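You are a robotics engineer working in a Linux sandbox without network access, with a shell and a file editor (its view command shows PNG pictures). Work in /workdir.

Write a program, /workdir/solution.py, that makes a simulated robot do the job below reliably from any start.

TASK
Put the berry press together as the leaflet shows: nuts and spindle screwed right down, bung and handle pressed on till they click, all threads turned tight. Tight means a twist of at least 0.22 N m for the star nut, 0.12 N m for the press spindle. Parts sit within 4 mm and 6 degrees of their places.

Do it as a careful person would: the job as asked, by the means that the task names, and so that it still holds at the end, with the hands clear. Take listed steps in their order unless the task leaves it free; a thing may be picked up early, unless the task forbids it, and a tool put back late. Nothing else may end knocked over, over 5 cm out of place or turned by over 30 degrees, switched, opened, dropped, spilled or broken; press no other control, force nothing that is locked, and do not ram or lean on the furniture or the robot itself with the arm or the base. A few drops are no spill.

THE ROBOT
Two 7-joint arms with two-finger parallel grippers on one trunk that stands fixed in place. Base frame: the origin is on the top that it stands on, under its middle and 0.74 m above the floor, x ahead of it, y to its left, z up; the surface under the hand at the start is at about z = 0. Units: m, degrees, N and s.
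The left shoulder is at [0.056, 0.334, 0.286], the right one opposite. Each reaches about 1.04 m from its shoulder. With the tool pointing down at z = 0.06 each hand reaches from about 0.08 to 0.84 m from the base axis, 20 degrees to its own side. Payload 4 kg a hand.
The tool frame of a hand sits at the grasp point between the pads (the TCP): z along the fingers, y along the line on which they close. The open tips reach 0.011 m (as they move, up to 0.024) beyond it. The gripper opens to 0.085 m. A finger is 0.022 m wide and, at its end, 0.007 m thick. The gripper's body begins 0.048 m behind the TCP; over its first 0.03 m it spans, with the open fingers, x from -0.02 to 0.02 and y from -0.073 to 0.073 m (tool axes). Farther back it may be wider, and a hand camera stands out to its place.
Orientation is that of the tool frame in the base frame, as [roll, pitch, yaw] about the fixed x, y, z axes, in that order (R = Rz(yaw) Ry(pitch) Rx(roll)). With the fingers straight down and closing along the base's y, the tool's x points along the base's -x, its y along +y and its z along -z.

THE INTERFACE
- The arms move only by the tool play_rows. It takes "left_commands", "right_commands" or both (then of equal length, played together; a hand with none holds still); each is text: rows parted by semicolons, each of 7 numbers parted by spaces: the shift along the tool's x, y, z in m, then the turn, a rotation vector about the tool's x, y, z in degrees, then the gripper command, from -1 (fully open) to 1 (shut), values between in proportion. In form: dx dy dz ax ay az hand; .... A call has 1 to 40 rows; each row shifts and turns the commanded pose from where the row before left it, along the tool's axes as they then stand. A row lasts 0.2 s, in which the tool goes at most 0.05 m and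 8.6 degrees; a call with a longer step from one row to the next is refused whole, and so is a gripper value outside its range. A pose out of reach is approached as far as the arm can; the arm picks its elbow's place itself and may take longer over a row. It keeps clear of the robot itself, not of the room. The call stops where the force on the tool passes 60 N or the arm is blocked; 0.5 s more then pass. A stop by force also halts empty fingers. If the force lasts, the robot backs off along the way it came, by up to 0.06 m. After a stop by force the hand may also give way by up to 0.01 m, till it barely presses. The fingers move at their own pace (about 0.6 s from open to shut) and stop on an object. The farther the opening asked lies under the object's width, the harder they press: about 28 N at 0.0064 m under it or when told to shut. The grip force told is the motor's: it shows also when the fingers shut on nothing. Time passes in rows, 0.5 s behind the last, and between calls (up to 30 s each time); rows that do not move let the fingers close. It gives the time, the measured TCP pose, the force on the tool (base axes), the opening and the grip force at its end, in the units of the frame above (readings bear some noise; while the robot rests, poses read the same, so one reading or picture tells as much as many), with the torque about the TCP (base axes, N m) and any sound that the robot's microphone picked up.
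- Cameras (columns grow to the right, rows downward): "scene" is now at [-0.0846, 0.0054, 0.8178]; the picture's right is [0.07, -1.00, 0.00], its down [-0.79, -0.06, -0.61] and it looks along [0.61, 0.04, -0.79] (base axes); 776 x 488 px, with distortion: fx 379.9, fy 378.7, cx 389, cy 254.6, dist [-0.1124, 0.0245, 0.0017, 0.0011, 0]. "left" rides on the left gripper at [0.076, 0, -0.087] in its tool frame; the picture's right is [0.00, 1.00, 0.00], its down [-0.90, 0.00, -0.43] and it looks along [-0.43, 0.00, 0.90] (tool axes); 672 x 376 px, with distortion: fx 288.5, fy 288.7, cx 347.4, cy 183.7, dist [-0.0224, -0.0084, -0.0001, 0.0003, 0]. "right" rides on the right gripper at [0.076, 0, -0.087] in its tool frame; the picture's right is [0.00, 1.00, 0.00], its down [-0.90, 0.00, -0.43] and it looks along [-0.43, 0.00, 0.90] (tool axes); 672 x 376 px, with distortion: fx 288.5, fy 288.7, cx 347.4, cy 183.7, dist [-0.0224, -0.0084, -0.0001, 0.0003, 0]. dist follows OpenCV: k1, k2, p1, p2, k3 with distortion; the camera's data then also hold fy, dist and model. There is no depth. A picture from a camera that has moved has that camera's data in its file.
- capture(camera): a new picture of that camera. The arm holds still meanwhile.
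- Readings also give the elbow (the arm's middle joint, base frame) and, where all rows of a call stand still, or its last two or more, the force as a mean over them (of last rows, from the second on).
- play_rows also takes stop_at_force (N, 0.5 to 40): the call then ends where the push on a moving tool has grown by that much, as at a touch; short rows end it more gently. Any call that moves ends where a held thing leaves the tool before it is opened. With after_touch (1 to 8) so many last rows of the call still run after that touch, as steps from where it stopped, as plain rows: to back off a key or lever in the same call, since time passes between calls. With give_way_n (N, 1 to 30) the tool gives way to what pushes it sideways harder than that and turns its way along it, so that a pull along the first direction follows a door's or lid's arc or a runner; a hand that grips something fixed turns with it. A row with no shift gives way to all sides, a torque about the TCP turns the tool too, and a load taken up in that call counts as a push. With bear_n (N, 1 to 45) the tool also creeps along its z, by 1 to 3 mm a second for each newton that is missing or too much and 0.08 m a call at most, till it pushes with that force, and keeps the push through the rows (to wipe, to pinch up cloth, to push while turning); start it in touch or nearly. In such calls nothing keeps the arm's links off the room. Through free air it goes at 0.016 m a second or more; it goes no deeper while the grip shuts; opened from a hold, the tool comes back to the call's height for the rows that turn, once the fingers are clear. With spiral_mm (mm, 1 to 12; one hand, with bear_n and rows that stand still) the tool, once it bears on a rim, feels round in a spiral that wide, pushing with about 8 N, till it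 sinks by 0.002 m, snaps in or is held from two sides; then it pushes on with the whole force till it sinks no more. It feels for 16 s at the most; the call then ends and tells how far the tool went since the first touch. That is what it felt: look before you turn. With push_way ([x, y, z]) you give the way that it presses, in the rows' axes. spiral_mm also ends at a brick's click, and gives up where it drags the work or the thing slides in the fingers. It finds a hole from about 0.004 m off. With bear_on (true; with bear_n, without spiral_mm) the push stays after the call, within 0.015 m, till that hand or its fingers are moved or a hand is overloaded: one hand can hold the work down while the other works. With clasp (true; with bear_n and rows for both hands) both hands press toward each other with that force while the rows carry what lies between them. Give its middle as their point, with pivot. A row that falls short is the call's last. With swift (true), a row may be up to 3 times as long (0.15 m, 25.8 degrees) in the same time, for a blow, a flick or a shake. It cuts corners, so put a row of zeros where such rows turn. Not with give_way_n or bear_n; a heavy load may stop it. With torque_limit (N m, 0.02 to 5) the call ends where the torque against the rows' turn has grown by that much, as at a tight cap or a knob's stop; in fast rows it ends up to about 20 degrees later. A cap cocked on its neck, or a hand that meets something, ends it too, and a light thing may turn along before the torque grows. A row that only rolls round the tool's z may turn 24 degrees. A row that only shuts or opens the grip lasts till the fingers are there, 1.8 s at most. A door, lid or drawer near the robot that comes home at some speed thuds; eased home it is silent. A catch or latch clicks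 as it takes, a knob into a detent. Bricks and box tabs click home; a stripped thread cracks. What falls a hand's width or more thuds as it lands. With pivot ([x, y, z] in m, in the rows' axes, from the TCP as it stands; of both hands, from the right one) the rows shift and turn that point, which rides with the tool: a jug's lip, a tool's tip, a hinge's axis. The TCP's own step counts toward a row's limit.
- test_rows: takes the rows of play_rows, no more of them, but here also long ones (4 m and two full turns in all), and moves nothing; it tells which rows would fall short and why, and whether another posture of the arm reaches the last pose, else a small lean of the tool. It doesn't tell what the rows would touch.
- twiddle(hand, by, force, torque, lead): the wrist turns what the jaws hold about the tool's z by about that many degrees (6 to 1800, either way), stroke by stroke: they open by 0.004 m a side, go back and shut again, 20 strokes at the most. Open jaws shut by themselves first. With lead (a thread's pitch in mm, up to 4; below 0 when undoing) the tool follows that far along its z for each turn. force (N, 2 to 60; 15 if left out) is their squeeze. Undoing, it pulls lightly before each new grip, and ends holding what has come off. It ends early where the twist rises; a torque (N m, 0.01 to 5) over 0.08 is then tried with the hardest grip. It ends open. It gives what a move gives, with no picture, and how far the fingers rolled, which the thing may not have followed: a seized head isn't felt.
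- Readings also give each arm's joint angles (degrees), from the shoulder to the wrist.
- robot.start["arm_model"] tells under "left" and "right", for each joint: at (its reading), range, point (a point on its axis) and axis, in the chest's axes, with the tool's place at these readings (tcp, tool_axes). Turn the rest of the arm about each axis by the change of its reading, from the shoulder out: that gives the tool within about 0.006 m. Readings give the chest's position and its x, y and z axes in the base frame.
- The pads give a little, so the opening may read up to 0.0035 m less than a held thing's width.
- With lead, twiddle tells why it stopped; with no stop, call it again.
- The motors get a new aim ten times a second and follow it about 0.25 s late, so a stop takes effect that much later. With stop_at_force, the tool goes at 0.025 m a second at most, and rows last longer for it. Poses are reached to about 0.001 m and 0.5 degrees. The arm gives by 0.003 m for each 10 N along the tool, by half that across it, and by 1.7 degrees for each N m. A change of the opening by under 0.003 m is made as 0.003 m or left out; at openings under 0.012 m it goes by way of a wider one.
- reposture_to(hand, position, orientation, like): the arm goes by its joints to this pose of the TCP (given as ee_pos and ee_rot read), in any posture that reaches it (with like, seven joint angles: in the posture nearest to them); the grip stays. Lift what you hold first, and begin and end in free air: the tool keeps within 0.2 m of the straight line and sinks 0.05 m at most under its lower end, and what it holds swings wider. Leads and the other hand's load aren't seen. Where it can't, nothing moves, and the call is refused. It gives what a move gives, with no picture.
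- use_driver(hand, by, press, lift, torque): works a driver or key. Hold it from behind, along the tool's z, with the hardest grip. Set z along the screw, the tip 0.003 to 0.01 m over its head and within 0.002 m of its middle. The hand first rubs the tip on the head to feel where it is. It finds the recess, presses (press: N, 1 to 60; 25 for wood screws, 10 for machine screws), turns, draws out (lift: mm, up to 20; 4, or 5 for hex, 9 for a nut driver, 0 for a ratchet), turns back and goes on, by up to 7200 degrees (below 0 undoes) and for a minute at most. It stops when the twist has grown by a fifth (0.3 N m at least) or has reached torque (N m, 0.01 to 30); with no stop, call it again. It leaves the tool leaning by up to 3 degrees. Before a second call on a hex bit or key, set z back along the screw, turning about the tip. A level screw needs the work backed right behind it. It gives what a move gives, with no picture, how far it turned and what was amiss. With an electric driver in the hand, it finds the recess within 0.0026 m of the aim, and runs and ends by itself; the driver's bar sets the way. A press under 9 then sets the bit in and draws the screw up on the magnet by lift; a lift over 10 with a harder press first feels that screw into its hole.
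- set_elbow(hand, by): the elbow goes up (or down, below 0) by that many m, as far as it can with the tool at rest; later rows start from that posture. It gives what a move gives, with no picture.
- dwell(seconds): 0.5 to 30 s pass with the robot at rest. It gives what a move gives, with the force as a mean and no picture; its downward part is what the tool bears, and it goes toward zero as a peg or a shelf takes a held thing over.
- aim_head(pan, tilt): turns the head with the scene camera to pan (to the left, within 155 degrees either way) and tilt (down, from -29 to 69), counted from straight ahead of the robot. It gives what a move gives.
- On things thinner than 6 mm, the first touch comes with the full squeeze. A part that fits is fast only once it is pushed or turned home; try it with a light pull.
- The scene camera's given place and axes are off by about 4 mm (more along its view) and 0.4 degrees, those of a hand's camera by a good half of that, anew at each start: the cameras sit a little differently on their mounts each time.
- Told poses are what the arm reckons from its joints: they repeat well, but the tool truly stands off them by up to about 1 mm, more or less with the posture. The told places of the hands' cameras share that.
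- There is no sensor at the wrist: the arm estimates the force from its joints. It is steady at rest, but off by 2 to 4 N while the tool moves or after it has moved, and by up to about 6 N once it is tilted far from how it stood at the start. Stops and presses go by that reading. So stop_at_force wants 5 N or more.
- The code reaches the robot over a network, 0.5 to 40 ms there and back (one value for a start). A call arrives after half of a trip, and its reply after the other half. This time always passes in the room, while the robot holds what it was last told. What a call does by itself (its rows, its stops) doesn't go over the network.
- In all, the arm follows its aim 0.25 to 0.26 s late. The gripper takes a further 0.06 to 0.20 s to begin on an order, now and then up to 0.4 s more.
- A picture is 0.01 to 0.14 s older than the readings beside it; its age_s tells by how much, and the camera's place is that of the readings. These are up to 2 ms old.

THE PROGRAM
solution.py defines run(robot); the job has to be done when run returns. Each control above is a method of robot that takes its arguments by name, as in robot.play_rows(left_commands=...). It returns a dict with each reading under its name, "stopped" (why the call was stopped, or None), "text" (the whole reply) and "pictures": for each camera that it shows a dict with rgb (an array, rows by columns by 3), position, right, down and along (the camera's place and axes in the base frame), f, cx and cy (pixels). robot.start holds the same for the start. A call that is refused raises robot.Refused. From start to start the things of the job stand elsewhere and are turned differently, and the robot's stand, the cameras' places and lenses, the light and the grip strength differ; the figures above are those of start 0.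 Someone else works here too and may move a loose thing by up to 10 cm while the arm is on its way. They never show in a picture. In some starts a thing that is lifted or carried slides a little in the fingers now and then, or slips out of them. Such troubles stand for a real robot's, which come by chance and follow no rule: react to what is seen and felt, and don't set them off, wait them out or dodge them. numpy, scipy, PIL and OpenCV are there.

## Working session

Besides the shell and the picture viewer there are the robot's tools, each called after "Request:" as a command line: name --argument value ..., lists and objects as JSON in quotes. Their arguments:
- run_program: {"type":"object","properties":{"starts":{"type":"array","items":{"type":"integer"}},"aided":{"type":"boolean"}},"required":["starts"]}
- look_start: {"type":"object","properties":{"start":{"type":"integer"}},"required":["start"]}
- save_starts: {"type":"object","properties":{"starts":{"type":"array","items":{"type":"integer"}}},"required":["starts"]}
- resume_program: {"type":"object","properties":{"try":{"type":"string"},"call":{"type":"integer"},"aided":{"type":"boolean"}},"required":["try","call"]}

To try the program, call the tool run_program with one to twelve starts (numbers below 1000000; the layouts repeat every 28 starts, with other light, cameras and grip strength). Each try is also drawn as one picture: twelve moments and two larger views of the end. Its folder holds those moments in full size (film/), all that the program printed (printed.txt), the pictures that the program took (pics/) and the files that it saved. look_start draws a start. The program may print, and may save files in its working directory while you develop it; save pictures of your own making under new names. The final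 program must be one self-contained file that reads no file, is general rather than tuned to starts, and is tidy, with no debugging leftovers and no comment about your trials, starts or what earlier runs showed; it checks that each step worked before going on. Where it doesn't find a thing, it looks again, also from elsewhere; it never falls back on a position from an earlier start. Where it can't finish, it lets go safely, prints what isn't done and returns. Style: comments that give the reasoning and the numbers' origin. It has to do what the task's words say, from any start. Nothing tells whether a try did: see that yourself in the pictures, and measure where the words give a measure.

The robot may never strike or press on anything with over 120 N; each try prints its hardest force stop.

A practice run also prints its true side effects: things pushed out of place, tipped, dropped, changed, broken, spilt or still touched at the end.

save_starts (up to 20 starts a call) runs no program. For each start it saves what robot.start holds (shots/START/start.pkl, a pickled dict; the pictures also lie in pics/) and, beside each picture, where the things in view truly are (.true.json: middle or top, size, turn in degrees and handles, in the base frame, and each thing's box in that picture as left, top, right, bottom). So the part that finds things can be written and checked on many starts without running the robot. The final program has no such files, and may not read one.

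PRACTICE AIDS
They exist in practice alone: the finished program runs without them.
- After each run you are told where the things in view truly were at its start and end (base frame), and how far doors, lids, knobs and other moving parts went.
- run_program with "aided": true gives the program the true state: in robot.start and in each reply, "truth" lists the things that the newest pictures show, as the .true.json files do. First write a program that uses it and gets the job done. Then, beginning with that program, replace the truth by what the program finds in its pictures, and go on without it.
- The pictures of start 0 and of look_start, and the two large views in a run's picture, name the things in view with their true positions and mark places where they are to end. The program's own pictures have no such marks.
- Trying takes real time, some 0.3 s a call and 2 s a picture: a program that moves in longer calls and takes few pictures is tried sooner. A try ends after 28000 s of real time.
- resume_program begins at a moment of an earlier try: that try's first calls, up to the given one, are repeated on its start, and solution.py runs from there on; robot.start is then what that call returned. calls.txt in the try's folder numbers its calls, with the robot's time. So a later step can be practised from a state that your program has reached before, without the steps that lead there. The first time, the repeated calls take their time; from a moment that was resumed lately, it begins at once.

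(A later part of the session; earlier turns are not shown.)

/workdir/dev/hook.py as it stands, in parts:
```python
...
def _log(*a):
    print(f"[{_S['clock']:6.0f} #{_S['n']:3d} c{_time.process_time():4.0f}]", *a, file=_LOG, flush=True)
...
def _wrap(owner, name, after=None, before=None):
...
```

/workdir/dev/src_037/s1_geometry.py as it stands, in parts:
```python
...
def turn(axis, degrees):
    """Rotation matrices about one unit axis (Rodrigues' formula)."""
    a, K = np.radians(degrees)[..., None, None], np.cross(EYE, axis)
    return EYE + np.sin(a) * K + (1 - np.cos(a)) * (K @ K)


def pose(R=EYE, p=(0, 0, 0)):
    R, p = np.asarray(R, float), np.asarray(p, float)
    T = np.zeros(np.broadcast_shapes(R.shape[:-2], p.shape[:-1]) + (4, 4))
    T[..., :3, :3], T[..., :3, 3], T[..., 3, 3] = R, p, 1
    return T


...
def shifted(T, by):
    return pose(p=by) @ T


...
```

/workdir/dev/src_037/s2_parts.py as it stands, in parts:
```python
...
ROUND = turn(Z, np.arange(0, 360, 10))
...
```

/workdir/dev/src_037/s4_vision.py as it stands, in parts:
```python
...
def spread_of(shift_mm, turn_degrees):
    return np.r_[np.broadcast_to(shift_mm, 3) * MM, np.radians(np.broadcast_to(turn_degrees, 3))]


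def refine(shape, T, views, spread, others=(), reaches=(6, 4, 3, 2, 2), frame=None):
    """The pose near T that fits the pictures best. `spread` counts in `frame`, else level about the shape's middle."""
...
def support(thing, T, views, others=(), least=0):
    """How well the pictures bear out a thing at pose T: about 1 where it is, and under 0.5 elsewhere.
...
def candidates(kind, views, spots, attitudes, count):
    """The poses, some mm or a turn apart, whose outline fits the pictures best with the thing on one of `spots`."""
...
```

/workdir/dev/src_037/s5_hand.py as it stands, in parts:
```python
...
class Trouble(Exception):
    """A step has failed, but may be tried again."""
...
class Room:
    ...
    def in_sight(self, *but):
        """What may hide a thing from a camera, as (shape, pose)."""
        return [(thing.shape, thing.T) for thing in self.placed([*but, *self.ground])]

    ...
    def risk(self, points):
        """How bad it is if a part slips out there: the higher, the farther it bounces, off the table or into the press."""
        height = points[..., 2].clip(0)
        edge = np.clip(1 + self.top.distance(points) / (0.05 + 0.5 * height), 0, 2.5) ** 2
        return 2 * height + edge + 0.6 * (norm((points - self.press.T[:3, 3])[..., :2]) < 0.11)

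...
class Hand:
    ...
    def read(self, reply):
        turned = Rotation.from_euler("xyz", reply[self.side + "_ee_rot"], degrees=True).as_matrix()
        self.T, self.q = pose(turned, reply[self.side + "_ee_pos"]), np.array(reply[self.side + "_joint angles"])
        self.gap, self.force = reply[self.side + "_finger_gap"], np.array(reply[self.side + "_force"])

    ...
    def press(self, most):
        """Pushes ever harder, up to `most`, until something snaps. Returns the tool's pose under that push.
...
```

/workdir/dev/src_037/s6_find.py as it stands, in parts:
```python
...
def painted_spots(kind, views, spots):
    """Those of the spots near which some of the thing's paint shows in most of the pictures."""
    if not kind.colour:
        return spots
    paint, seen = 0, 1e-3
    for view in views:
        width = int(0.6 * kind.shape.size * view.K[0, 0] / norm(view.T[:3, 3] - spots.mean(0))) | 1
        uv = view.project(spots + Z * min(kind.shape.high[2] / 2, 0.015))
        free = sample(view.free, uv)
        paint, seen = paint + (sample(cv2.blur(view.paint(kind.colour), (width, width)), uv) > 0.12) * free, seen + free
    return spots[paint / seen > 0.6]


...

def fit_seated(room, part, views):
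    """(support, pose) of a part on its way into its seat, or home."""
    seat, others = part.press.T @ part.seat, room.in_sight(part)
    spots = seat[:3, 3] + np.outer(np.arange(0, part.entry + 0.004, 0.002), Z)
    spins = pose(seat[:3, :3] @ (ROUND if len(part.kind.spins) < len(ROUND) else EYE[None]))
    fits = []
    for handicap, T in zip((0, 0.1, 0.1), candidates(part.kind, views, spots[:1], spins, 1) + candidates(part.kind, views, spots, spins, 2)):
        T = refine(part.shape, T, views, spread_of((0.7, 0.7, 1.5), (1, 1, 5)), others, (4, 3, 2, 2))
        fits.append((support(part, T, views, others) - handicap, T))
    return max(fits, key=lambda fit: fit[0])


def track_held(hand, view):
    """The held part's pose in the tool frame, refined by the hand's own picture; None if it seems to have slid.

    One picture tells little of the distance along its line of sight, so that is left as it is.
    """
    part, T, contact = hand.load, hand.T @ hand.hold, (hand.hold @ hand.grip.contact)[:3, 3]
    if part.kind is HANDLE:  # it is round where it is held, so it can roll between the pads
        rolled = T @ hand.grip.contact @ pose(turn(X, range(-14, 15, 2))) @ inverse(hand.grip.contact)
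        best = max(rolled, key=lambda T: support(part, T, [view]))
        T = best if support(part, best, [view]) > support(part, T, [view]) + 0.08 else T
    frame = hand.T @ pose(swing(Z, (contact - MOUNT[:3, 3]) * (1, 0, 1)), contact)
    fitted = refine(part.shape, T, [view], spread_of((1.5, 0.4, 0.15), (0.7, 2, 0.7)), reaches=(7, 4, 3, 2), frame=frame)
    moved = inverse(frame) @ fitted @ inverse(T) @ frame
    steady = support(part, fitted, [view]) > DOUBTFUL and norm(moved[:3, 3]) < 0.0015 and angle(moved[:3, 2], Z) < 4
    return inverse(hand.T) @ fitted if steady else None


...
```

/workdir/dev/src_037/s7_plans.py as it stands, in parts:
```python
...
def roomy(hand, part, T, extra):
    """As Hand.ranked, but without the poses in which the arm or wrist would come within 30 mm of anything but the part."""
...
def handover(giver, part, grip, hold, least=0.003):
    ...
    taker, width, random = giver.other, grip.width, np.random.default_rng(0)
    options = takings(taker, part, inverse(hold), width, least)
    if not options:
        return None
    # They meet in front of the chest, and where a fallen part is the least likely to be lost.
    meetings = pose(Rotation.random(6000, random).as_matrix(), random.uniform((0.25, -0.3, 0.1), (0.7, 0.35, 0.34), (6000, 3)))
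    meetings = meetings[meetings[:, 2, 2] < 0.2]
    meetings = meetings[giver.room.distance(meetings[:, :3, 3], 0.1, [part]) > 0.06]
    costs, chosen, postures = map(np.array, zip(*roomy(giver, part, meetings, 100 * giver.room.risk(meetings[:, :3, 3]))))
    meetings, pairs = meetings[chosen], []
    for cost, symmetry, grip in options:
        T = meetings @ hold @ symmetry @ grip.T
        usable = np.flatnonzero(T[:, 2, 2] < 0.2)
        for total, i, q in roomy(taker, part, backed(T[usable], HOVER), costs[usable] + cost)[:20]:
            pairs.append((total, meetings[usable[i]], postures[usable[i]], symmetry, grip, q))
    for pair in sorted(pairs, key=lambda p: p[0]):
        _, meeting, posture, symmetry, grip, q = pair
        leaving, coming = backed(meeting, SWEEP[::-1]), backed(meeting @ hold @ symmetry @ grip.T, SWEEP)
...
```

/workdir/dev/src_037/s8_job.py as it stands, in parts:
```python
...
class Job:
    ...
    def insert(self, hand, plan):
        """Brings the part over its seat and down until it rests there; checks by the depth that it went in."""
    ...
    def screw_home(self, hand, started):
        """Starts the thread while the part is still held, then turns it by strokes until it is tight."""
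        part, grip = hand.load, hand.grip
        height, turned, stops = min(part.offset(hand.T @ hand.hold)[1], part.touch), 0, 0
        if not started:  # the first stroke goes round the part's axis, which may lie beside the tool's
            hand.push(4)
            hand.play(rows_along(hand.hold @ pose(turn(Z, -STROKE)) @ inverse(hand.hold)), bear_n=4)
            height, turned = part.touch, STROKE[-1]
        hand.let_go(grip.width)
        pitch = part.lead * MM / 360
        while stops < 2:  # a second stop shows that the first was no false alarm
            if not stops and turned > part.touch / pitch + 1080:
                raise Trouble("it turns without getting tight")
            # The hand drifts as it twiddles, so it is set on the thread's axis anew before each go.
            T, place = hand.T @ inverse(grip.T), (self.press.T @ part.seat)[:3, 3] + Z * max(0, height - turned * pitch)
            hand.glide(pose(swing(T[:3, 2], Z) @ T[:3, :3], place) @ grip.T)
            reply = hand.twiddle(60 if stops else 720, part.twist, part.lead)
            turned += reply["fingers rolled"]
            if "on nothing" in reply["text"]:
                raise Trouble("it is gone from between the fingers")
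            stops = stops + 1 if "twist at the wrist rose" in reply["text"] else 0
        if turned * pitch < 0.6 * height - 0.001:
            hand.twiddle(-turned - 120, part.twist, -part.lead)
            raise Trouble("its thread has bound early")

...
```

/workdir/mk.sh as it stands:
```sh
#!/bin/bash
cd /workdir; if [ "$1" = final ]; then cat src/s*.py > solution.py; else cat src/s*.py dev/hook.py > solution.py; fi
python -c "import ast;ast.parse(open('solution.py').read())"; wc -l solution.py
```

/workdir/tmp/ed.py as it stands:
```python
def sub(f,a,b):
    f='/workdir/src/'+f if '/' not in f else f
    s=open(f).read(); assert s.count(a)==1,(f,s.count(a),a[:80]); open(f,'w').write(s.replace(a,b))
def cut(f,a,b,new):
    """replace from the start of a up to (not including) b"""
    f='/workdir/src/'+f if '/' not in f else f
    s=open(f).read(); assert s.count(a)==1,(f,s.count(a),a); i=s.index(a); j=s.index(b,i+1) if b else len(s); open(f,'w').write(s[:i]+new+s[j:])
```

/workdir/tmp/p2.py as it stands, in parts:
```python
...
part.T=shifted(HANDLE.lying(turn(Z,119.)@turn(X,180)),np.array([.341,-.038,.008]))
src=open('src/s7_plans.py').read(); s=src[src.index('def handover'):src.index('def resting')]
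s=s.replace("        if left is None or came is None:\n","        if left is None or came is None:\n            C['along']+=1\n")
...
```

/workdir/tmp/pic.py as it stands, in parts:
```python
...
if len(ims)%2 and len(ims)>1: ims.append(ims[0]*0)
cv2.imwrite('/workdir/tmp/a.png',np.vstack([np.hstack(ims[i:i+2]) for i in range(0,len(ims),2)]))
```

```bash
cd /workdir; cat src/s5_hand.py
```

```text
# ---------------------------------------------------------------------------------------------------
# The room as far as it is known, and a hand that moves in it.

class Trouble(Exception):
    """A step has failed, but may be tried again."""


class Slid(Trouble):
    """A part sits otherwise in the fingers than was planned for."""


class Missing(Exception):
    """There is no use in trying again."""


class Thing:
    def __init__(self, name, kind, T=None):
        self.name, self.kind, self.shape = name, kind, kind.shape
        self.T = T  # its pose while it is known to lie somewhere

    def distance(self, points, far):
        return self.shape.distance(apply(inverse(self.T), points), far)

    def middle(self):
        return apply(self.T, self.shape.middle)[0]


class Part(Thing):
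    """A thing that is to be fitted to the press, over the point `place` (mm) of its base.

    The heights (mm) are those of its underside, found by touch: `seat` when it is home, `touch` where a light push
    takes it, `entry` where it would stand if it missed its hole or rod. `lean` is how far from upright the hand may
    be. A screw has a `lead` (mm a turn) and is tightened to `twist` (N m); a push fit `snaps`.
    """

    def __init__(self, name, kind, press, place, seat, touch, entry, lean=30, lead=0, twist=0, snaps=False):
        super().__init__(name, kind)
        self.press, self.seat = press, pose(p=np.array([*place, seat]) * MM)
        self.touch, self.entry = (touch - seat) * MM, (entry - seat) * MM
        self.lean, self.lead, self.twist, self.snaps = lean, lead, twist, snaps
        self.last = None  # where it was last known to be
        self.clicked = False  # a push fit does so only once
        self.tried = []  # the hands and their orientations with which it has been grasped

    def home(self):
        """Where its middle is to be."""
        return apply(self.press.T @ self.seat, self.shape.middle)[0]

    def above(self):
        """How far over its seat it clears the whole press."""
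        return self.press.shape.high[2] + 0.02 - self.seat[2, 3]

    def offset(self, T):
        """How far a pose is from the seat: sideways, upward, and in degrees of tilt."""
        poses = inverse(self.press.T @ self.seat) @ T @ self.kind.symmetries
        nearest = poses[poses[:, 2, 2].argmax()]
        return norm(nearest[:2, 3]), nearest[2, 3], angle(nearest[:3, 2], Z)


class Room:
    """The known things. Off the work area other furniture may stand, so the arms stay high there."""

    FAR = 0.03  # clearances are not told apart beyond this
    HIGH = 0.52  # taller than kitchen utensils on a neighbouring table
    LEVEL = -0.001  # the table's height as the cameras see it

    def __init__(self):
        self.ground, self.things, self.hands = [Thing("table", TABLE, pose(p=Z * self.LEVEL))], [], []
        self.press = Thing("base", BASE)  # its shape grows as parts are fitted
        self.unknown = 0.27  # the height up to which things may stand that aren't found yet: the leaflet's at first
        self.top = self.area = Solid(-1e3, 1e3, outline=box(-300, 950, -680, 680))

    def placed(self, but=()):
        return [thing for thing in self.ground + self.things if thing.T is not None and thing not in but]

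    def in_sight(self, *but):
        """What may hide a thing from a camera, as (shape, pose)."""
        return [(thing.shape, thing.T) for thing in self.placed([*but, *self.ground])]

    def gap(self, points, far, things):
        """Distance of points from the nearest of the things, up to `far`."""
        result = np.full(points.shape[:-1], far)
        low, high = bounds(points) if points.size else (0, 0)
        for thing in things:
            if norm(thing.middle() - thing.middle().clip(low, high)) < thing.shape.size / 2 + far:
                result = np.minimum(result, thing.distance(points, far))
        return result

    def bears(self, thing, T):
        """Whether a thing could lie at T: on something, and not in anything."""
        points = apply(T, thing.shape.points)
        if thing.kind is BOARD:
            return all(other.distance(points, 0.01).min() > -0.006 for other in self.placed([thing, self.ground[0]])
                       if other.kind is BOARD)
        gaps = self.gap(points, 0.01, self.placed([thing]))
        return abs(gaps.min()) < 0.0045 and (gaps[points[:, 2] > points[:, 2].min() + 0.005] < 0.0005).mean() < 0.2

    def mark_area(self):
        """Between the things there surely is table. The work area takes in the shoulders too, and 0.17 m for a hand."""
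        def hull(points):
            outline = cv2.convexHull(points[..., :2].reshape(-1, 2).astype(np.float32))
            return Solid(-1e3, 1e3, outline=cv2.approxPolyDP(outline, 0.005, True)[:, 0] / MM)

        self.top = hull(np.concatenate([apply(thing.T, thing.shape.points) for thing in self.placed(self.ground[:1])]))
        points = [self.top.corners] + [hand.arm.shoulder + np.r_[0.18 * ring(8), [0.4 * X]] for hand in self.hands]
        self.area = hull(np.concatenate(points)[:, None] + 0.17 * ring(8))

    def risk(self, points):
        """How bad it is if a part slips out there: the higher, the farther it bounces, off the table or into the press."""
        height = points[..., 2].clip(0)
        edge = np.clip(1 + self.top.distance(points) / (0.05 + 0.5 * height), 0, 2.5) ** 2
        return 2 * height + edge + 0.6 * (norm((points - self.press.T[:3, 3])[..., :2]) < 0.11)

    def distance(self, points, far, but=()):
        outside = np.maximum(-self.area.distance(points), points[..., 2] - self.HIGH)
        return np.min([outside, points[..., 2] - self.unknown, self.gap(points, far, self.placed(but))], 0)


def rows_along(path):
    """The rows of shifts and turns that lead from each of the poses to the next."""
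    steps = inverse(path[:-1]) @ path[1:]
    return np.c_[steps[:, :3, 3], Rotation.from_matrix(steps[:, :3, :3]).as_rotvec(degrees=True)]


class Hand:
    def __init__(self, robot, room, side):
        self.robot, self.room, self.side, self.arm = robot, room, side, Arm(robot.start, side)
        self.mount = MOUNT  # refined in the survey
        self.load = self.grip = self.hold = None  # the part in the fingers, how it was taken, its pose in the tool frame
        self.other = None  # the other hand
        self.unsure = False  # whether a failure has cast doubt on the hold
        self.snapped = False  # whether a snap has been heard since this was last cleared
        self.opening = OPEN  # as commanded
        self.trail = np.zeros((0, 7))  # the postures by which it came to where it is
        self.read(robot.start)
        self.aim = self.T  # the commanded pose, from which rows count
        room.hands.append(self)

    def read(self, reply):
        turned = Rotation.from_euler("xyz", reply[self.side + "_ee_rot"], degrees=True).as_matrix()
        self.T, self.q = pose(turned, reply[self.side + "_ee_pos"]), np.array(reply[self.side + "_joint angles"])
        self.gap, self.force = reply[self.side + "_finger_gap"], np.array(reply[self.side + "_force"])

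    def call(self, control, **arguments):
        try:
            reply = getattr(self.robot, control)(**arguments)
        except self.robot.Refused as refusal:
            raise Trouble(f"the {self.side} arm refuses: {refusal}") from None
        for hand in self.room.hands:
            hand.read(reply)
        self.snapped |= any(line.startswith("heard") and ("snap" in line or "click" in line)
                            for line in reply["text"].splitlines())
        return reply

    # Clearance

    def supposed(self, T, q, gap, other=None):
        """This hand as it would be, empty, at another pose and posture, and beside `other`."""
        hand = copy.copy(self)
        hand.T, hand.q, hand.gap, hand.load, hand.other = T, q, gap, None, other
        return hand

    def distance(self, points, far):
        """Distance of points from this hand, its arm and what it holds."""
        local = apply(inverse(self.T), points)
        found = [shape.distance(local, far) for shape in hand_at(self.gap)]
        if self.load:
            found.append(self.load.shape.distance(apply(inverse(self.hold), local), far))
        spine = self.arm.spine(self.q[None])[0]
        squares = (points ** 2).sum(-1)[..., None] - 2 * points @ spine.T + (spine ** 2).sum(1)
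        return np.min(found + [np.sqrt(squares.min(-1).clip(0)) - Arm.RADIUS], 0)

    def clearance(self, T, q, gap, carried=None, but=(), alone=False):
        """The room left at tool poses T with postures q. `carried` are points held in the tool frame.

        The gripper's body and the arm are known less well than the fingers and get 4 and 10 mm more.
        """
        fingers, body = hand_at(gap)
        near = fingers.points if carried is None else np.r_[fingers.points, carried]
        result = np.full(len(T), Room.FAR)
        for points, spare in ((apply(T, near), 0), (apply(T, body.points), 0.004),
                              (self.arm.spine(q), Arm.RADIUS + 0.01)):
            found = self.room.distance(points, Room.FAR + spare, but)
            if not alone:
                found = np.minimum(found, self.other.distance(points, Room.FAR + spare + 0.01) - 0.01)
            result = np.minimum(result, found.min(1) - spare)
        return result

    def carried(self):
        return apply(self.hold, self.load.shape.points) if self.load else None

    def along(self, q, T):
        """The postures at poses T, passed in turn from posture q; None if a joint runs out on the way."""
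        postures = self.arm.follow(q, T)
        smooth = np.abs(np.diff(np.r_[q[None], postures], axis=0)).max() < 70
        return postures if smooth and np.isfinite(self.arm.strain(postures)).all() else None

    def ranked(self, T, extra):
        """Those of the poses that the arm can take, the easiest first: (cost with `extra`, index, posture)."""
        if not len(T):
            return []
        q, cost = self.arm.postures(T)
        way = np.abs(q - self.q)
        cost = cost + 0.2 * way.max(-1) + 0.05 * way.sum(-1) + np.reshape(extra, (-1, 1))
        best = cost.argmin(1)
        cost = cost.min(1)
        return [(cost[i], i, q[i, best[i]]) for i in np.argsort(cost) if np.isfinite(cost[i])]

    # Moves

    def play(self, rows, **options):
        """Plays rows of shifts and turns with the present grip, and stops at the first call that is cut short."""
        grip = 1 - 2 * self.opening / OPEN
        for first in range(0, len(rows), 40):
            text = "; ".join(" ".join(f"{v:.5f}" for v in (*row, grip)) for row in rows[first:first + 40])
            reply = self.call("play_rows", **{self.side + "_commands": text}, **options)
            if reply["stopped"] or "bear_n" in options:
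                self.aim = self.T
                break
        self.check_load()
        return reply

    def check_load(self):
        if self.load and self.gap < 0.002:  # the thinnest thing held, the plate's rim, is 6 mm
            self.load.last, self.load = (self.T @ self.hold)[:3, 3], None
            raise Trouble("it has left the fingers")

    def glide(self, goal, step=0.03, **options):
        """Goes to a pose in a straight line."""
        change = inverse(self.aim) @ goal
        degrees = math.degrees(Rotation.from_matrix(change[:3, :3]).magnitude())
        count = max(1, math.ceil(norm(change[:3, 3]) / step), math.ceil(degrees / 6))
        path, self.aim = between(self.aim, goal, np.linspace(0, 1, count + 1)), goal
        return self.play(rows_along(path), **options)

    def push(self, force, shift=0 * Z, **options):
        """Bears straight down with that force, while the aim shifts sideways."""
        rows = np.outer((1, 0), [*shift @ self.T[:3, :3], 0, 0, 0])
        self.play(rows, bear_n=force, push_way=(-self.T[2, :3]).tolist(), **options)

    def press(self, most):
        """Pushes ever harder, up to `most`, until something snaps. Returns the tool's pose under that push.

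        The arm gives askew, so a push brings a side load of nearly half its size, which would jam a push fit.
        That is taken off step by step: across the tool, arm and fingers give by about 0.7 mm a newton.
        """
        idle, aside = self.force, 0 * Z
        for force in range(12, most + 1, 4):
            if not self.snapped:
                shift = 0.7 * MM * (self.force - idle) * (1, 1, 0)
                self.push(force, shift)
                aside = aside + shift
        T = self.T
        self.push(4, -aside)  # a tensed arm is far off the aim from which the next rows count
        return T

    def set_gap(self, gap):
        self.opening = min(gap, OPEN)
        self.play(np.zeros((1, 6)))

    def close_on(self, part, grip):
        """Shuts the fingers, and takes the part as held if they stop at its width; a nut's goes by 5 mm with its turn."""
        self.set_gap(0)
        if abs(self.gap - grip.width) > (0.006 if part.kind is NUT else 0.004):
            raise Trouble(f"the fingers have closed to {self.gap / MM:.0f} mm, not {grip.width / MM:.0f}")
        self.load, self.grip, self.hold, self.unsure, part.T = part, grip, inverse(grip.T), False, None

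    def let_go(self, width):
        self.load = None
        self.set_gap(width + SPARE)

    def twiddle(self, degrees, twist, lead):
        reply = self.call("twiddle", hand=self.side, by=float(degrees), force=15, torque=twist, lead=lead)
        self.aim, self.opening = self.T, self.gap
        return reply

    def free(self, a, b):
        """Whether the joints' straight way between two postures is free: by 20 mm, or less near an end that has less."""
        q = np.linspace(a, b, max(5, math.ceil(np.abs(b - a).max() / 4)))
        T = self.arm.forward(q)[1]
        p, room = T[:, :3, 3], self.clearance(T, q, self.gap, self.carried())
        wanted = np.minimum(room[0] + 0.1 * norm(p - p[0]), room[-1] + 0.1 * norm(p - p[-1])) - 0.003
        return (room > np.minimum(wanted, 0.02)).all()

    def stops(self, goal, q):
        """Postures in free air to go by: back the way it came, over and behind either end, at home, anywhere high up,
        and with a load also low beside the straight way."""
        found, wrist = [self.trail], (self.q[6] + q[6]) / 2
        for T, posture in (self.T, self.q), (goal, q):
            ways = np.array([Z, -T[:3, 2], unit((self.arm.shoulder - T[:3, 3]) * (1, 1, 0))])
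            moves = np.array([(7, 0, 0), (17, 0, 0), (0, 8, 0), (10, 10, 0), (12, 0, 10), (25, 0, 15)]) / 100 @ ways
            found.append(self.arm.follow(posture, shifted(T, moves)))
        for posture in np.linspace(self.q, q, 5)[1:-1] if self.load else ():
            T = self.arm.forward(posture[None])[1][0]
            inward = (self.room.top.corners.mean(0) - T[:3, 3]) * (1, 1, 0)
            moves = [share * inward + (z - T[2, 3]) * Z for share in (0, 0.35, 0.7) for z in (0.1, 0.18, 0.28)]
            found.append(self.arm.follow(posture, shifted(T, moves)))
        places = np.mgrid[0.3:0.71:0.2, -0.4:0.41:0.2, 0.25:0.46:0.2].reshape(3, -1).T
        high = np.r_[self.arm.postures(pose(DOWN, places))[0][:, 1], [self.home(wrist)[1]]]
        high[:, 6] = wrist
        found = np.concatenate(found + [high])
        found = found[np.isfinite(self.arm.strain(found))]
        return found[self.clearance(self.arm.forward(found)[1], found, self.gap, self.carried()) > 0.01]

    def route(self, goal, q):
        """The best chain of postures with free ways between them, from the present one to q; or None."""
        if not self.load and self.free(self.q, q):
            return np.array([self.q, q])
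        nodes, checked = np.r_[[self.q], self.stops(goal, q), [q]], set()
        lengths = np.abs(nodes[:, None] - nodes).max(-1) + 15  # a stop takes as long as 15 degrees do
        if self.load:  # the time counts the more, the worse a slip would be
            ways = np.linspace(nodes[:, None], nodes[None], 11)[1::2]
            places = self.arm.forward(ways.reshape(-1, 7))[1][:, :3, 3].reshape(*ways.shape[:3], 3)
            lengths *= 0.3 + self.room.risk(places).mean(0)
        while len(checked) < 300:  # only the legs of what would be the best chain are checked
            _, before = dijkstra(lengths, indices=0, return_predecessors=True)
            chain = [len(nodes) - 1]
            while chain[0] > 0:
                chain.insert(0, before[chain[0]])
            if chain[0] < 0:
                break
            leg = next((leg for leg in zip(chain, chain[1:]) if leg not in checked), None)
            if leg is None:
                return nodes[chain]
            checked.add(leg)
            if not self.free(*nodes[list(leg)]):
                lengths[leg] = np.inf
        return None

    def reposture(self, T, q, halvings=2):
        """One move by the joints. What the arm refuses as a whole, it takes in halves."""
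        angles = Rotation.from_matrix(T[:3, :3]).as_euler("xyz", degrees=True)
        try:
            reply = self.call("reposture_to", hand=self.side, position=T[:3, 3].tolist(), orientation=angles.tolist(),
                              like=q.tolist())
        except Trouble:
            if not halvings:
                raise
            halfway = (self.q + q) / 2
            self.reposture(self.arm.forward(halfway[None])[1][0], halfway, halvings - 1)
            return self.reposture(T, q, halvings - 1)
        self.aim = self.T if reply["stopped"] else T
        self.check_load()
        if reply["stopped"]:
            raise Trouble(f"the {self.side} arm was stopped: {reply['stopped']}")

    def travel(self, goal, q):
        """Goes to a pose round whatever is in the way, in pieces so short that the arm keeps to the checked path."""
        chain = self.route(goal, q)
        if chain is None:
            raise Trouble(f"the {self.side} arm finds no free way")
        self.trail = chain[:-1]
        postures = np.concatenate([np.linspace(a, b, math.ceil(np.abs(b - a)[:6].max() / 50 + 1e-6) + 1)[1:]
                                   for a, b in zip(chain, chain[1:])])
        for T, posture in zip([*self.arm.forward(postures)[1][:-1], goal], postures):
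            self.reposture(T, posture)

    def home(self, wrist):
        """A high pose on the arm's own side, out of the other's way, with the last joint at `wrist`."""
        q = np.array([[-22, 8, 0, 50, 0, 97, wrist]])
        return self.arm.forward(q)[1][0], q[0]

    def park(self):
        T, q = self.home(np.clip(self.q[6], -100, 100))
        if norm(T[:3, 3] - self.T[:3, 3]) > 0.02:
            self.travel(T, q)

    def get_room(self):
        """Has the other hand park; if this one is in its way, this one goes first."""
        try:
            self.other.park()
        except Trouble:
            self.park()
            self.other.park()

    def shapes(self):
        return [(shape, self.T) for shape in hand_at(self.gap)]

    # Pictures

    def picture(self):
        self.call("dwell", seconds=0.5)  # the arm still creeps for a moment after a move
        self.check_load()
        self.aim = self.T  # moves that count from the pose of the picture share its error, which so drops out
        return View(self.robot.capture(camera=self.side)["pictures"][self.side], self)

    def look(self, target, distance, earlier=(), axis=-Z):
        """A picture of a point from about that far, or None. It is taken from a side that the earlier pictures
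        lack, and if possible 25 degrees off the direction `axis`."""
        heading, slant, scale = np.array(list(itertools.product(range(0, 360, 20), range(15, 91, 15), (1, 1.3, 1.7)))).T
        # The point is put 8 degrees over the picture's middle, clear of the fingers.
        sight = np.einsum("nij,j->ni", turn(Z, heading) @ turn(Y, -slant), -Z)
        R, eyes = turn(Z, heading) @ turn(Y, 25.5 - 8 - slant) @ DOWN, target - sight * (distance * scale)[:, None]
        T = pose(R, eyes - R @ MOUNT[:3, 3])
        rays = np.linspace(target - sight * 0.05, eyes, 20, axis=1)
        hidden = np.minimum(self.room.gap(rays, 0.01, self.room.placed()), self.other.distance(rays, 0.01)).min(1) < 0.005
        cost = 150 * (scale - 1) + (angle(sight, axis) - 25) ** 2 / 15 + 100 * hidden
        cost += 2 * np.maximum(0, slant - 60)  # the table is a plainer background than the room
        for view in earlier:
            cost = cost + 4 * np.maximum(0, 40 - angle(sight, target - view.T[:3, 3]))
        clear = (option for option in self.ranked(T, cost)
                 if self.clearance(T[option[1]][None], option[2][None], self.gap)[0] > 0.02)
        for _, i, q in itertools.islice(clear, 4):
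            with contextlib.suppress(Trouble):
                self.travel(T[i], q)
                return self.picture()
        return None
```

```bash
cd /workdir; cat dev/hook.py | cut -c1-220; cat tmp/ed.py
```

```text
# ---- dev hook (not part of the final program)
import pickle as _pickle, time as _time, traceback as _tb, os as _os
_LOG = open("log.txt", "w"); _REC = []; _S = dict(clock=0.0, n=0, ov=0, truth=[])
np.set_printoptions(linewidth=200, suppress=True, precision=1)
def _log(*a):
    print(f"[{_S['clock']:6.0f} #{_S['n']:3d} c{_time.process_time():4.0f}]", *a, file=_LOG, flush=True)
def _slim(r):
    r = dict(r)
    if r.get("pictures"):
        r["pictures"] = {k: {**p, "rgb": cv2.imencode(".png", p["rgb"])[1]} for k, p in r["pictures"].items()}
    return r
class _Robot:
    def __init__(s, robot):
        s.r, s.start, s.Refused = robot, robot.start, robot.Refused
        _REC.append(("start", {}, _slim(robot.start)))
    def __getattr__(s, name):
        def call(**k):
            _S["n"] += 1
            try:
                r = getattr(s.r, name)(**k)
            except s.Refused as e:
                _REC.append((name, k, str(e))); _log("REFUSED", name, np.array(k.get("position", 0)) * 1e3, e); raise
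            _REC.append((name, k, _slim(r))); _S["clock"] = r.get("clock", _S["clock"])
            if r.get("truth") and name == "capture": _S["truth"] = r["truth"]
            extra = [l[:48] for l in r["text"].splitlines() if l.startswith(("heard", "stopped", "fingers rolled", "spiral", "felt"))]
            side = k.get("hand") or ("left" if "left_commands" in k else "right")
            if extra or name == "twiddle" or "bear_n" in k:
                _log("   ", name, {a: b for a, b in k.items() if not a.endswith("commands") and a not in ("like", "push_way")}, extra,
                     "p", np.array(r[side + "_ee_pos"]) * 1e3, "F", np.array(r[side + "_force"]), "gap", round(r[side + "_finger_gap"] * 1e3, 1))
            return r
        return call
def _draw(view, items, tag, crop=True):
    c = view.project(apply(items[0][1], items[0][0].middle))[0]
    r = max(50, min(190, 0.75 * items[0][0].size * view.K[0, 0] / norm(view.T[:3, 3] - apply(items[0][1], items[0][0].middle)[0])))
    scale, o = 200 / r, c - r
    im = cv2.warpAffine(view.rgb[..., ::-1].copy(), np.c_[np.eye(2) * scale, -o * scale], (400, 400), flags=cv2.INTER_CUBIC)
    for k, (shape, T) in enumerate(items):
        P, D = view.edges(shape, T)
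        for u, v in (view.project(apply(T, P)) - o) * scale:
            if abs(u) < 1e4 and abs(v) < 1e4: cv2.circle(im, (int(round(u)), int(round(v))), 1, [(0, 255, 0), (255, 255, 0), (255, 0, 255)][k % 3], -1)
    _S["ov"] += 1
    cv2.putText(im, f"{_S['ov']} #{_S['n']} {tag}", (4, 16), 0, 0.5, (0, 0, 255), 2)
    cv2.imwrite(f"ov{_S['ov']:03d}.jpg", im)
def _err(thing, T):
    key = {"bung": "outlet bung", "base": "press base"}.get(thing.name, thing.name)
    m = apply(T, thing.shape.middle)[0]
    c = [np.array(t["centre"]) for t in _S["truth"] if key in t["name"] and "centre" in t]
    return f"mid {m * 1e3} tilt {angle(T[:3, 2], Z):.0f}" + (f" err {(m - min(c, key=lambda c: norm(c - m))) * 1e3}" if c else "")
def _delta(A, B):
    D = inverse(A) @ B
    return f"d {(B[:3, 3] - A[:3, 3]) * 1e3} r {Rotation.from_matrix(B[:3, :3] @ A[:3, :3].T).as_rotvec(degrees=True)}"
def _wrap(owner, name, after=None, before=None):
    f = owner[name] if isinstance(owner, dict) else getattr(owner, name)
    def g(*a, **k):
        m = before(*a, **k) if before else None
        try:
            r = f(*a, **k)
        except Trouble as e:
            if not getattr(e, "told", 0): e.told = 1; _log("TROUBLE in", name, ":", e)
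            raise
        if after:
            try: after(r, m, *a, **k)
            except Exception: _log("hook error", _tb.format_exc())
        return r
    owner.__setitem__(name, g) if isinstance(owner, dict) else setattr(owner, name, g)
_G = globals()
def _a_search(r, m, room, thing, views, centre, radius):
    _log(f"  search {thing.name} r{radius:.2f} n{len(views)} -> {r[0]:.2f}", _err(thing, r[1]) if r[1] is not None else "")
    _S["views"] = views
_wrap(_G, "search", _a_search)
def _a_support(r, m, thing, T, views, others=(), least=0): _S["sup"] = r; _S["sups"] = _S.get("sups", [])[-30:] + [(r, T, views)]
_wrap(_G, "support", _a_support)
def _a_held(r, m, hand, views, reach=14):
    _log(f"  HELD2 {hand.load.name} {r[0]:.2f} vs grip", _delta(inverse(hand.grip.T) @ hand.grip.contact, r[1] @ hand.grip.contact), _err(hand.load, hand.T @ r[1]))
    for view in views: _draw(view, [(hand.load.shape, hand.T @ r[1])], f"held2 {r[0]:.2f}")
_wrap(_G, "fit_held", _a_held)
def _a_track(r, m, hand, view):
    sc, T, _ = _S["sups"][-1]
    _log(f"  held {hand.load.name} {sc:.2f} {'SLID' if r is None else ''} vs grip", _delta(inverse(hand.grip.T) @ hand.grip.contact, inverse(hand.T) @ T @ hand.grip.contact), _err(hand.load, T))
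    _draw(view, [(hand.load.shape, T)], f"held {sc:.2f}")
_wrap(_G, "track_held", _a_track, lambda *a: _S.update(sups=[]))
def _a_seated(r, m, room, part, views):
    o = part.offset(r[1])
    _log(f"  seated {part.name} n{len(views)} {r[0]:.2f} off {o[0] * 1e3:.1f} {o[1] * 1e3:.1f} {o[2]:.1f}", _err(part, r[1]))
    _draw(views[-1], [(part.shape, r[1])], f"seated {r[0]:.2f}")
_wrap(_G, "fit_seated", _a_seated)
_wrap(_G, "fit_mount", lambda r, m, views, things=(): _log("  mount", views[0].hand.side, _delta(MOUNT, r)))
def _b_confirm(s, hand, part): _S["sups"] = []; return part.T
def _a_confirm(r, m, s, hand, part):
    sc, T, views = _S["sups"][0]
    _log(f"  confirm {part.name} {sc:.2f}", _delta(m @ pose(p=part.shape.middle), part.T @ pose(p=part.shape.middle)), _err(part, part.T))
    _draw(views[0], [(part.shape, part.T)], f"confirm {sc:.2f}")
_wrap(Job, "confirm", _a_confirm, _b_confirm)
def _b_press(s, hand, view): return s.press.T
def _a_press(r, m, s, hand, view):
    _log(f"  press {_S['sup']:.2f}", _delta(m, s.press.T), "at", s.press.T[:3, 3] * 1e3)
    _draw(view, [(s.press.shape, s.press.T)], f"press {_S['sup']:.2f}")
_wrap(Job, "refit_press", _a_press, _b_press)
def _a_pick(r, m, hands, part, *a):
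    _log("  pick", part.name, r and (r[0].side, round(r[2].width * 1e3), r[2].T[:3, 3] * 1e3, r[2].T[:3, 2], "lean", round(angle((part.T @ r[1] @ r[2].T)[:3, 2], -Z))))
_wrap(_G, "picking", _a_pick)
_wrap(Hand, "close_on", lambda r, m, s, part, grip: _log(f"  closed {s.side} {s.gap * 1e3:.1f} of {grip.width * 1e3:.0f}"))
def _a_insert(r, m, s, hand, plan):
    o = hand.load.offset(hand.T @ hand.hold); _log(f"  inserted off {o[0] * 1e3:.1f} {(o[1] - hand.load.touch) * 1e3:.1f} {o[2]:.1f} cost {plan[0]:.0f}")
_wrap(Job, "insert", _a_insert)
for _n in "pass_over put_down locate press_home screw_home survey finish".split():
    _wrap(Job, _n, None, lambda *a, _n=_n: _log(" ", _n))
_STATES = {}
def _b_attempt(s, part):
    _log("ATTEMPT", part.name)
    K = {v: k for k, v in _G.items() if isinstance(v, Kind)}
    _STATES[_S["n"]] = dict(things=[(t.name, K[t.kind], t.T, getattr(t, "last", None)) for t in s.room.ground[1:] + s.room.things], todo=len(s.todo),
        mounts=[h.mount for h in s.hands], loads=[h.load and (h.grip.T, h.grip.contact, h.grip.width, h.hold) for h in s.hands])
    _pickle.dump(_STATES, open("states.pkl", "wb"))
_wrap(Job, "attempt", None, _b_attempt)
_wrap(Job, "verify", lambda r, m, s, part, views: _log("DONE", part.name))
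_run = run
def run(robot):
    try:
        _run(_Robot(robot))
    except Exception:
        _log(_tb.format_exc()); print(_tb.format_exc()[-600:])
    finally:
        _log("END"); _pickle.dump(_REC, open("rec.pkl", "wb"))
def sub(f,a,b):
    f='/workdir/src/'+f if '/' not in f else f
    s=open(f).read(); assert s.count(a)==1,(f,s.count(a),a[:80]); open(f,'w').write(s.replace(a,b))
def cut(f,a,b,new):
    """replace from the start of a up to (not including) b"""
    f='/workdir/src/'+f if '/' not in f else f
    s=open(f).read(); assert s.count(a)==1,(f,s.count(a),a); i=s.index(a); j=s.index(b,i+1) if b else len(s); open(f,'w').write(s[:i]+new+s[j:])
```

```bash
cd /workdir; for d in runs/03[5-7]*; do grep -B2 -A6 "TROUBLE in confirm" $d/log.txt 2>/dev/null | grep -E "spindle" | grep -vE "ATTEMPT|pick" | cut -c20-150 | sed "s/^/$(basename $d | cut -c1-3,10-) /" | head -4; done; ls runs/037_start434 2>/dev/null
```

```text
035107    search spindle r0.04 n1 -> 0.72 mid [426.4 404.8  20.2] tilt 82 err [-1.6  0.8 -0.8]
035107    search spindle r0.18 n3 -> 1.14 mid [425.7 405.5  20.2] tilt 82 err [-2.3  1.5 -0.8]
035107    search spindle r0.01 n1 -> 1.20 mid [425.3 404.5  20.2] tilt 82 err [-2.7  0.5 -0.8]
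035107    confirm spindle 1.21 d [-0.3 -1.  -0. ] r [-0.1 -0.2 -0.7] mid [425.5 404.7  20.4] tilt 82 err [-2.5  0.7 -0.6]
035113    search spindle r0.04 n1 -> 0.66 mid [767.7 416.   20.3] tilt 82 err [ 0.7  2.  -0.7]
035113    search spindle r0.18 n3 -> 0.71 mid [766.  416.3  20.1] tilt 82 err [-1.   2.3 -0.9]
035113    search spindle r0.02 n3 -> 0.94 mid [767.7 416.   20.1] tilt 82 err [ 0.7  2.  -0.9]
035113    search spindle r0.01 n1 -> 0.81 mid [768.2 416.1  20.2] tilt 82 err [ 1.2  2.1 -0.8]
035129    search spindle r0.04 n1 -> 0.58 mid [728.5 461.7  20.2] tilt 82 err [ 0.5 -0.3  1.2]
035129    search spindle r0.18 n3 -> 0.86 mid [728.5 462.3  20.1] tilt 82 err [0.5 0.3 1.1]
035129    search spindle r0.04 n1 -> 0.57 mid [727.6 462.   20.3] tilt 82 err [-0.4  0.   1.3]
035129    confirm spindle 0.49 d [-0.9 -0.5  0. ] r [-0.2 -0.1  1.3] mid [727.5 461.7  20. ] tilt 82 err [-0.5 -0.3  1. ]
036168    search spindle r0.04 n1 -> 0.78 mid [438.  426.   20.2] tilt 82 err [ 0.   3.  -0.8]
036168    search spindle r0.18 n3 -> 0.95 mid [438.1 426.1  20.3] tilt 82 err [ 0.1  3.1 -0.7]
036168    search spindle r0.01 n1 -> 0.59 mid [439.  426.5  20.2] tilt 82 err [ 1.   3.5 -0.8]
036168    confirm spindle 0.77 d [-0.4 -0.1  0. ] r [-0.  -0.  -0.1] mid [437.9 426.   20.5] tilt 82 err [-0.1  3.  -0.5]
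036229    search spindle r0.04 n1 -> 0.51 mid [746.8 429.7  20.2] tilt 82 err [-1.2  1.7 -0.8]
036229    search spindle r0.18 n3 -> 0.79 mid [746.5 429.4  20.4] tilt 82 err [-1.5  1.4 -0.6]
036229    search spindle r0.02 n3 -> 0.91 mid [746.9 429.2  20.3] tilt 82 err [-1.1  1.2 -0.7]
036229    search spindle r0.01 n1 -> 0.84 mid [746.1 429.1  20.2] tilt 82 err [-1.9  1.1 -0.8]
036259    search spindle r0.04 n1 -> 0.70 mid [687.2 342.3  20.2] tilt 82 err [ 2.2 -0.7 -0.8]
036259    search spindle r0.18 n3 -> 0.73 mid [686.7 342.7  20.3] tilt 82 err [ 1.7 -0.3 -0.7]
036259    search spindle r0.02 n3 -> 0.75 mid [686.9 343.1  20.1] tilt 82 err [ 1.9  0.1 -0.9]
036259    search spindle r0.02 n3 -> 0.77 mid [686.7 343.2  19.9] tilt 82 err [ 1.7  0.2 -1.1]
036288    search spindle r0.01 n1 -> 0.80 mid [678.8 397.2  20.2] tilt 82 err [-1.2 -2.8 -0.8]
036288    search spindle r0.18 n3 -> 0.84 mid [679.3 397.1  19.8] tilt 82 err [-0.7 -2.9 -1.2]
036288    search spindle r0.01 n1 -> 0.71 mid [679.6 398.2  20.2] tilt 82 err [-0.4 -1.8 -0.8]
036317    search spindle r0.04 n1 -> 0.64 mid [740.1 416.   20.2] tilt 82 err [-1.9 -0.  -0.8]
036317    search spindle r0.18 n3 -> 0.96 mid [740.6 417.1  20.1] tilt 82 err [-1.4  1.1 -0.9]
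036317    search spindle r0.01 n1 -> 1.18 mid [739.9 416.8  20.2] tilt 82 err [-2.1  0.8 -0.8]
036317    confirm spindle 1.24 d [-0.5 -0.4 -0. ] r [-0.3 -0.3 -0.6] mid [740.3 416.8  20.2] tilt 82 err [-1.7  0.8 -0.8]
037343    search spindle r0.04 n1 -> 0.76 mid [686.8 341.1  20.2] tilt 82 err [ 1.8 -1.9 -0.8]
037343    search spindle r0.18 n3 -> 0.89 mid [686.3 342.   20.3] tilt 82 err [ 1.3 -1.  -0.7]
037343    search spindle r0.01 n1 -> 0.77 mid [686.9 341.9  20.2] tilt 82 err [ 1.9 -1.1 -0.8]
037343    confirm spindle 0.97 d [ 0.6  0.8 -0. ] r [ 0.   0.2 -0.5] mid [686.9 342.6  20.4] tilt 82 err [ 1.9 -0.4 -0.6]
037375    search spindle r0.01 n1 -> 0.87 mid [543.6 239.4  20.2] tilt 82 err [-1.4 -2.6 -0.8]
037375    search spindle r0.01 n1 -> 0.65 mid [544.2 239.7  20.2] tilt 82 err [-0.8 -2.3 -0.8]
037375    confirm spindle 0.63 d [1.6 0.6 0. ] r [ 0.5 -0.  -1.5] mid [545.  240.   20.4] tilt 82 err [ 0.  -2.  -0.6]
037375    held spindle 0.82  vs grip d [-0.2 -0.2 -0.2] r [-0.   0.4  0.2] mid [545.5 239.2  79.8] tilt 82 err [ 0.5 -2.8 -1.2]
```

```bash
cd /workdir; cat > tmp/e1.py <<'E'
import sys; sys.path.insert(0,'/workdir/tmp')
from ed import *
sub('s6_find.py','''    if not kind.colour:
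        return spots
    paint, seen''','''    if not kind.colour or not len(spots):
        return spots
    paint, seen''')
cut('s6_find.py','def fit_seated','def track_held','''def fit_seated(room, part, views):
    """(support, pose) of a part on its way into its seat, or home; a pose short of home has to fit better."""
    kind, seat, others = part.kind, part.press.T @ part.seat, room.in_sight(part)
    if not views:
        return 0.0, seat
    spots = seat[:3, 3] + np.outer(np.arange(0, part.entry + 0.004, 0.002), Z)
    spins = pose(seat[:3, :3] @ (ROUND if len(kind.spins) < len(ROUND) else EYE[None]))
    rough, fits = candidates(kind, views, spots[:1], spins, 1) + candidates(kind, views, spots, spins, 2), []
    for handicap, T in zip((0, 0.1, 0.1), rough):
        T = refine(part.shape, T, views, spread_of((0.7, 0.7, 1.5), (1, 1, 5)), others, (4, 3, 2, 2))
        fits.append((support(part, T, views, others) - handicap, T))
    return max(fits, key=lambda fit: fit[0])


''')
sub('s7_plans.py','''    costs, chosen, postures = map(np.array, zip(*roomy(giver, part, meetings, 100 * giver.room.risk(meetings[:, :3, 3]))))
''','''    offers = roomy(giver, part, meetings, 100 * giver.room.risk(meetings[:, :3, 3]))
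    if not offers:
        return None
    costs, chosen, postures = map(np.array, zip(*offers))
''')
sub('s8_job.py','''            turned += reply["fingers rolled"]
            if "on nothing" in reply["text"]:
                raise Trouble("it is gone from between the fingers")
''','''            if "on nothing" in reply["text"]:
                raise Trouble("it is gone from between the fingers")
            turned += reply["fingers rolled"]
''')
E
python tmp/e1.py; cp dev/hook.py dev/hook_plain.py; cat > dev/inject.py <<'E'
_DONE_INJ = set()
def _inject(s, part):
    if part.name in ("drain plate", "yoke", "spindle") and part.name not in _DONE_INJ:
        _DONE_INJ.add(part.name)
        rng = np.random.default_rng(int(abs(s.press.T[0, 3]) * 1e6) + len(_DONE_INJ))
        a, d, r = rng.uniform(0, 6.28), rng.choice([0.012, 0.03, 0.06, 0.09]), rng.uniform(-20, 20)
        s.press.T = shifted(s.press.T @ pose(turn(Z, r)), np.array([np.cos(a), np.sin(a), 0]) * d)
        _log("INJECT", d, round(a * 57.3), round(r))
_wrap(Job, "insert", None, lambda s, hand, plan: _inject(s, hand.load))
E
python - <<'E'
h=open('/workdir/dev/hook_plain.py').read()
open('/workdir/dev/hook.py','w').write(h.replace("_run = run\n", open('/workdir/dev/inject.py').read()+"_run = run\n"))
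E
./mk.sh; grep -n "def refit_press" -A16 src/s8_job.py | head -5
```

```text
2068 solution.py
257:    def refit_press(self, hand, view):
258-        """Refits the press, which may have crept or been moved, in the picture that also shows the part."""
259-        press = self.press
260-        others = self.room.in_sight(press) + [(hand.load.shape, hand.T @ hand.hold)]
261-        T = refine(press.shape, press.T, [view], spread_of((2, 2, 0.3), (0.05, 0.05, 1)), others)
```

```bash
cd /workdir; sed -i 's/^_wrap(Job, "insert", None.*/_wrap(Job, "grasp", lambda r, m, s, part, sequels: _inject(s, part))/' dev/inject.py; python - <<'E'
h=open('/workdir/dev/hook_plain.py').read()
open('/workdir/dev/hook.py','w').write(h.replace("_run = run\n", open('/workdir/dev/inject.py').read()+"_run = run\n"))
E
./mk.sh; tail -22 solution.py | head -14
```

```text
2068 solution.py
    _STATES[_S["n"]] = dict(things=[(t.name, K[t.kind], t.T, getattr(t, "last", None)) for t in s.room.ground[1:] + s.room.things], todo=len(s.todo),
        mounts=[h.mount for h in s.hands], loads=[h.load and (h.grip.T, h.grip.contact, h.grip.width, h.hold) for h in s.hands])
    _pickle.dump(_STATES, open("states.pkl", "wb"))
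_wrap(Job, "attempt", None, _b_attempt)
_wrap(Job, "verify", lambda r, m, s, part, views: _log("DONE", part.name))
_DONE_INJ = set()
def _inject(s, part):
    if part.name in ("drain plate", "yoke", "spindle") and part.name not in _DONE_INJ:
        _DONE_INJ.add(part.name)
        rng = np.random.default_rng(int(abs(s.press.T[0, 3]) * 1e6) + len(_DONE_INJ))
        a, d, r = rng.uniform(0, 6.28), rng.choice([0.012, 0.03, 0.06, 0.09]), rng.uniform(-20, 20)
        s.press.T = shifted(s.press.T @ pose(turn(Z, r)), np.array([np.cos(a), np.sin(a), 0]) * d)
        _log("INJECT", d, round(a * 57.3), round(r))
_wrap(Job, "grasp", lambda r, m, s, part, sequels: _inject(s, part))
```

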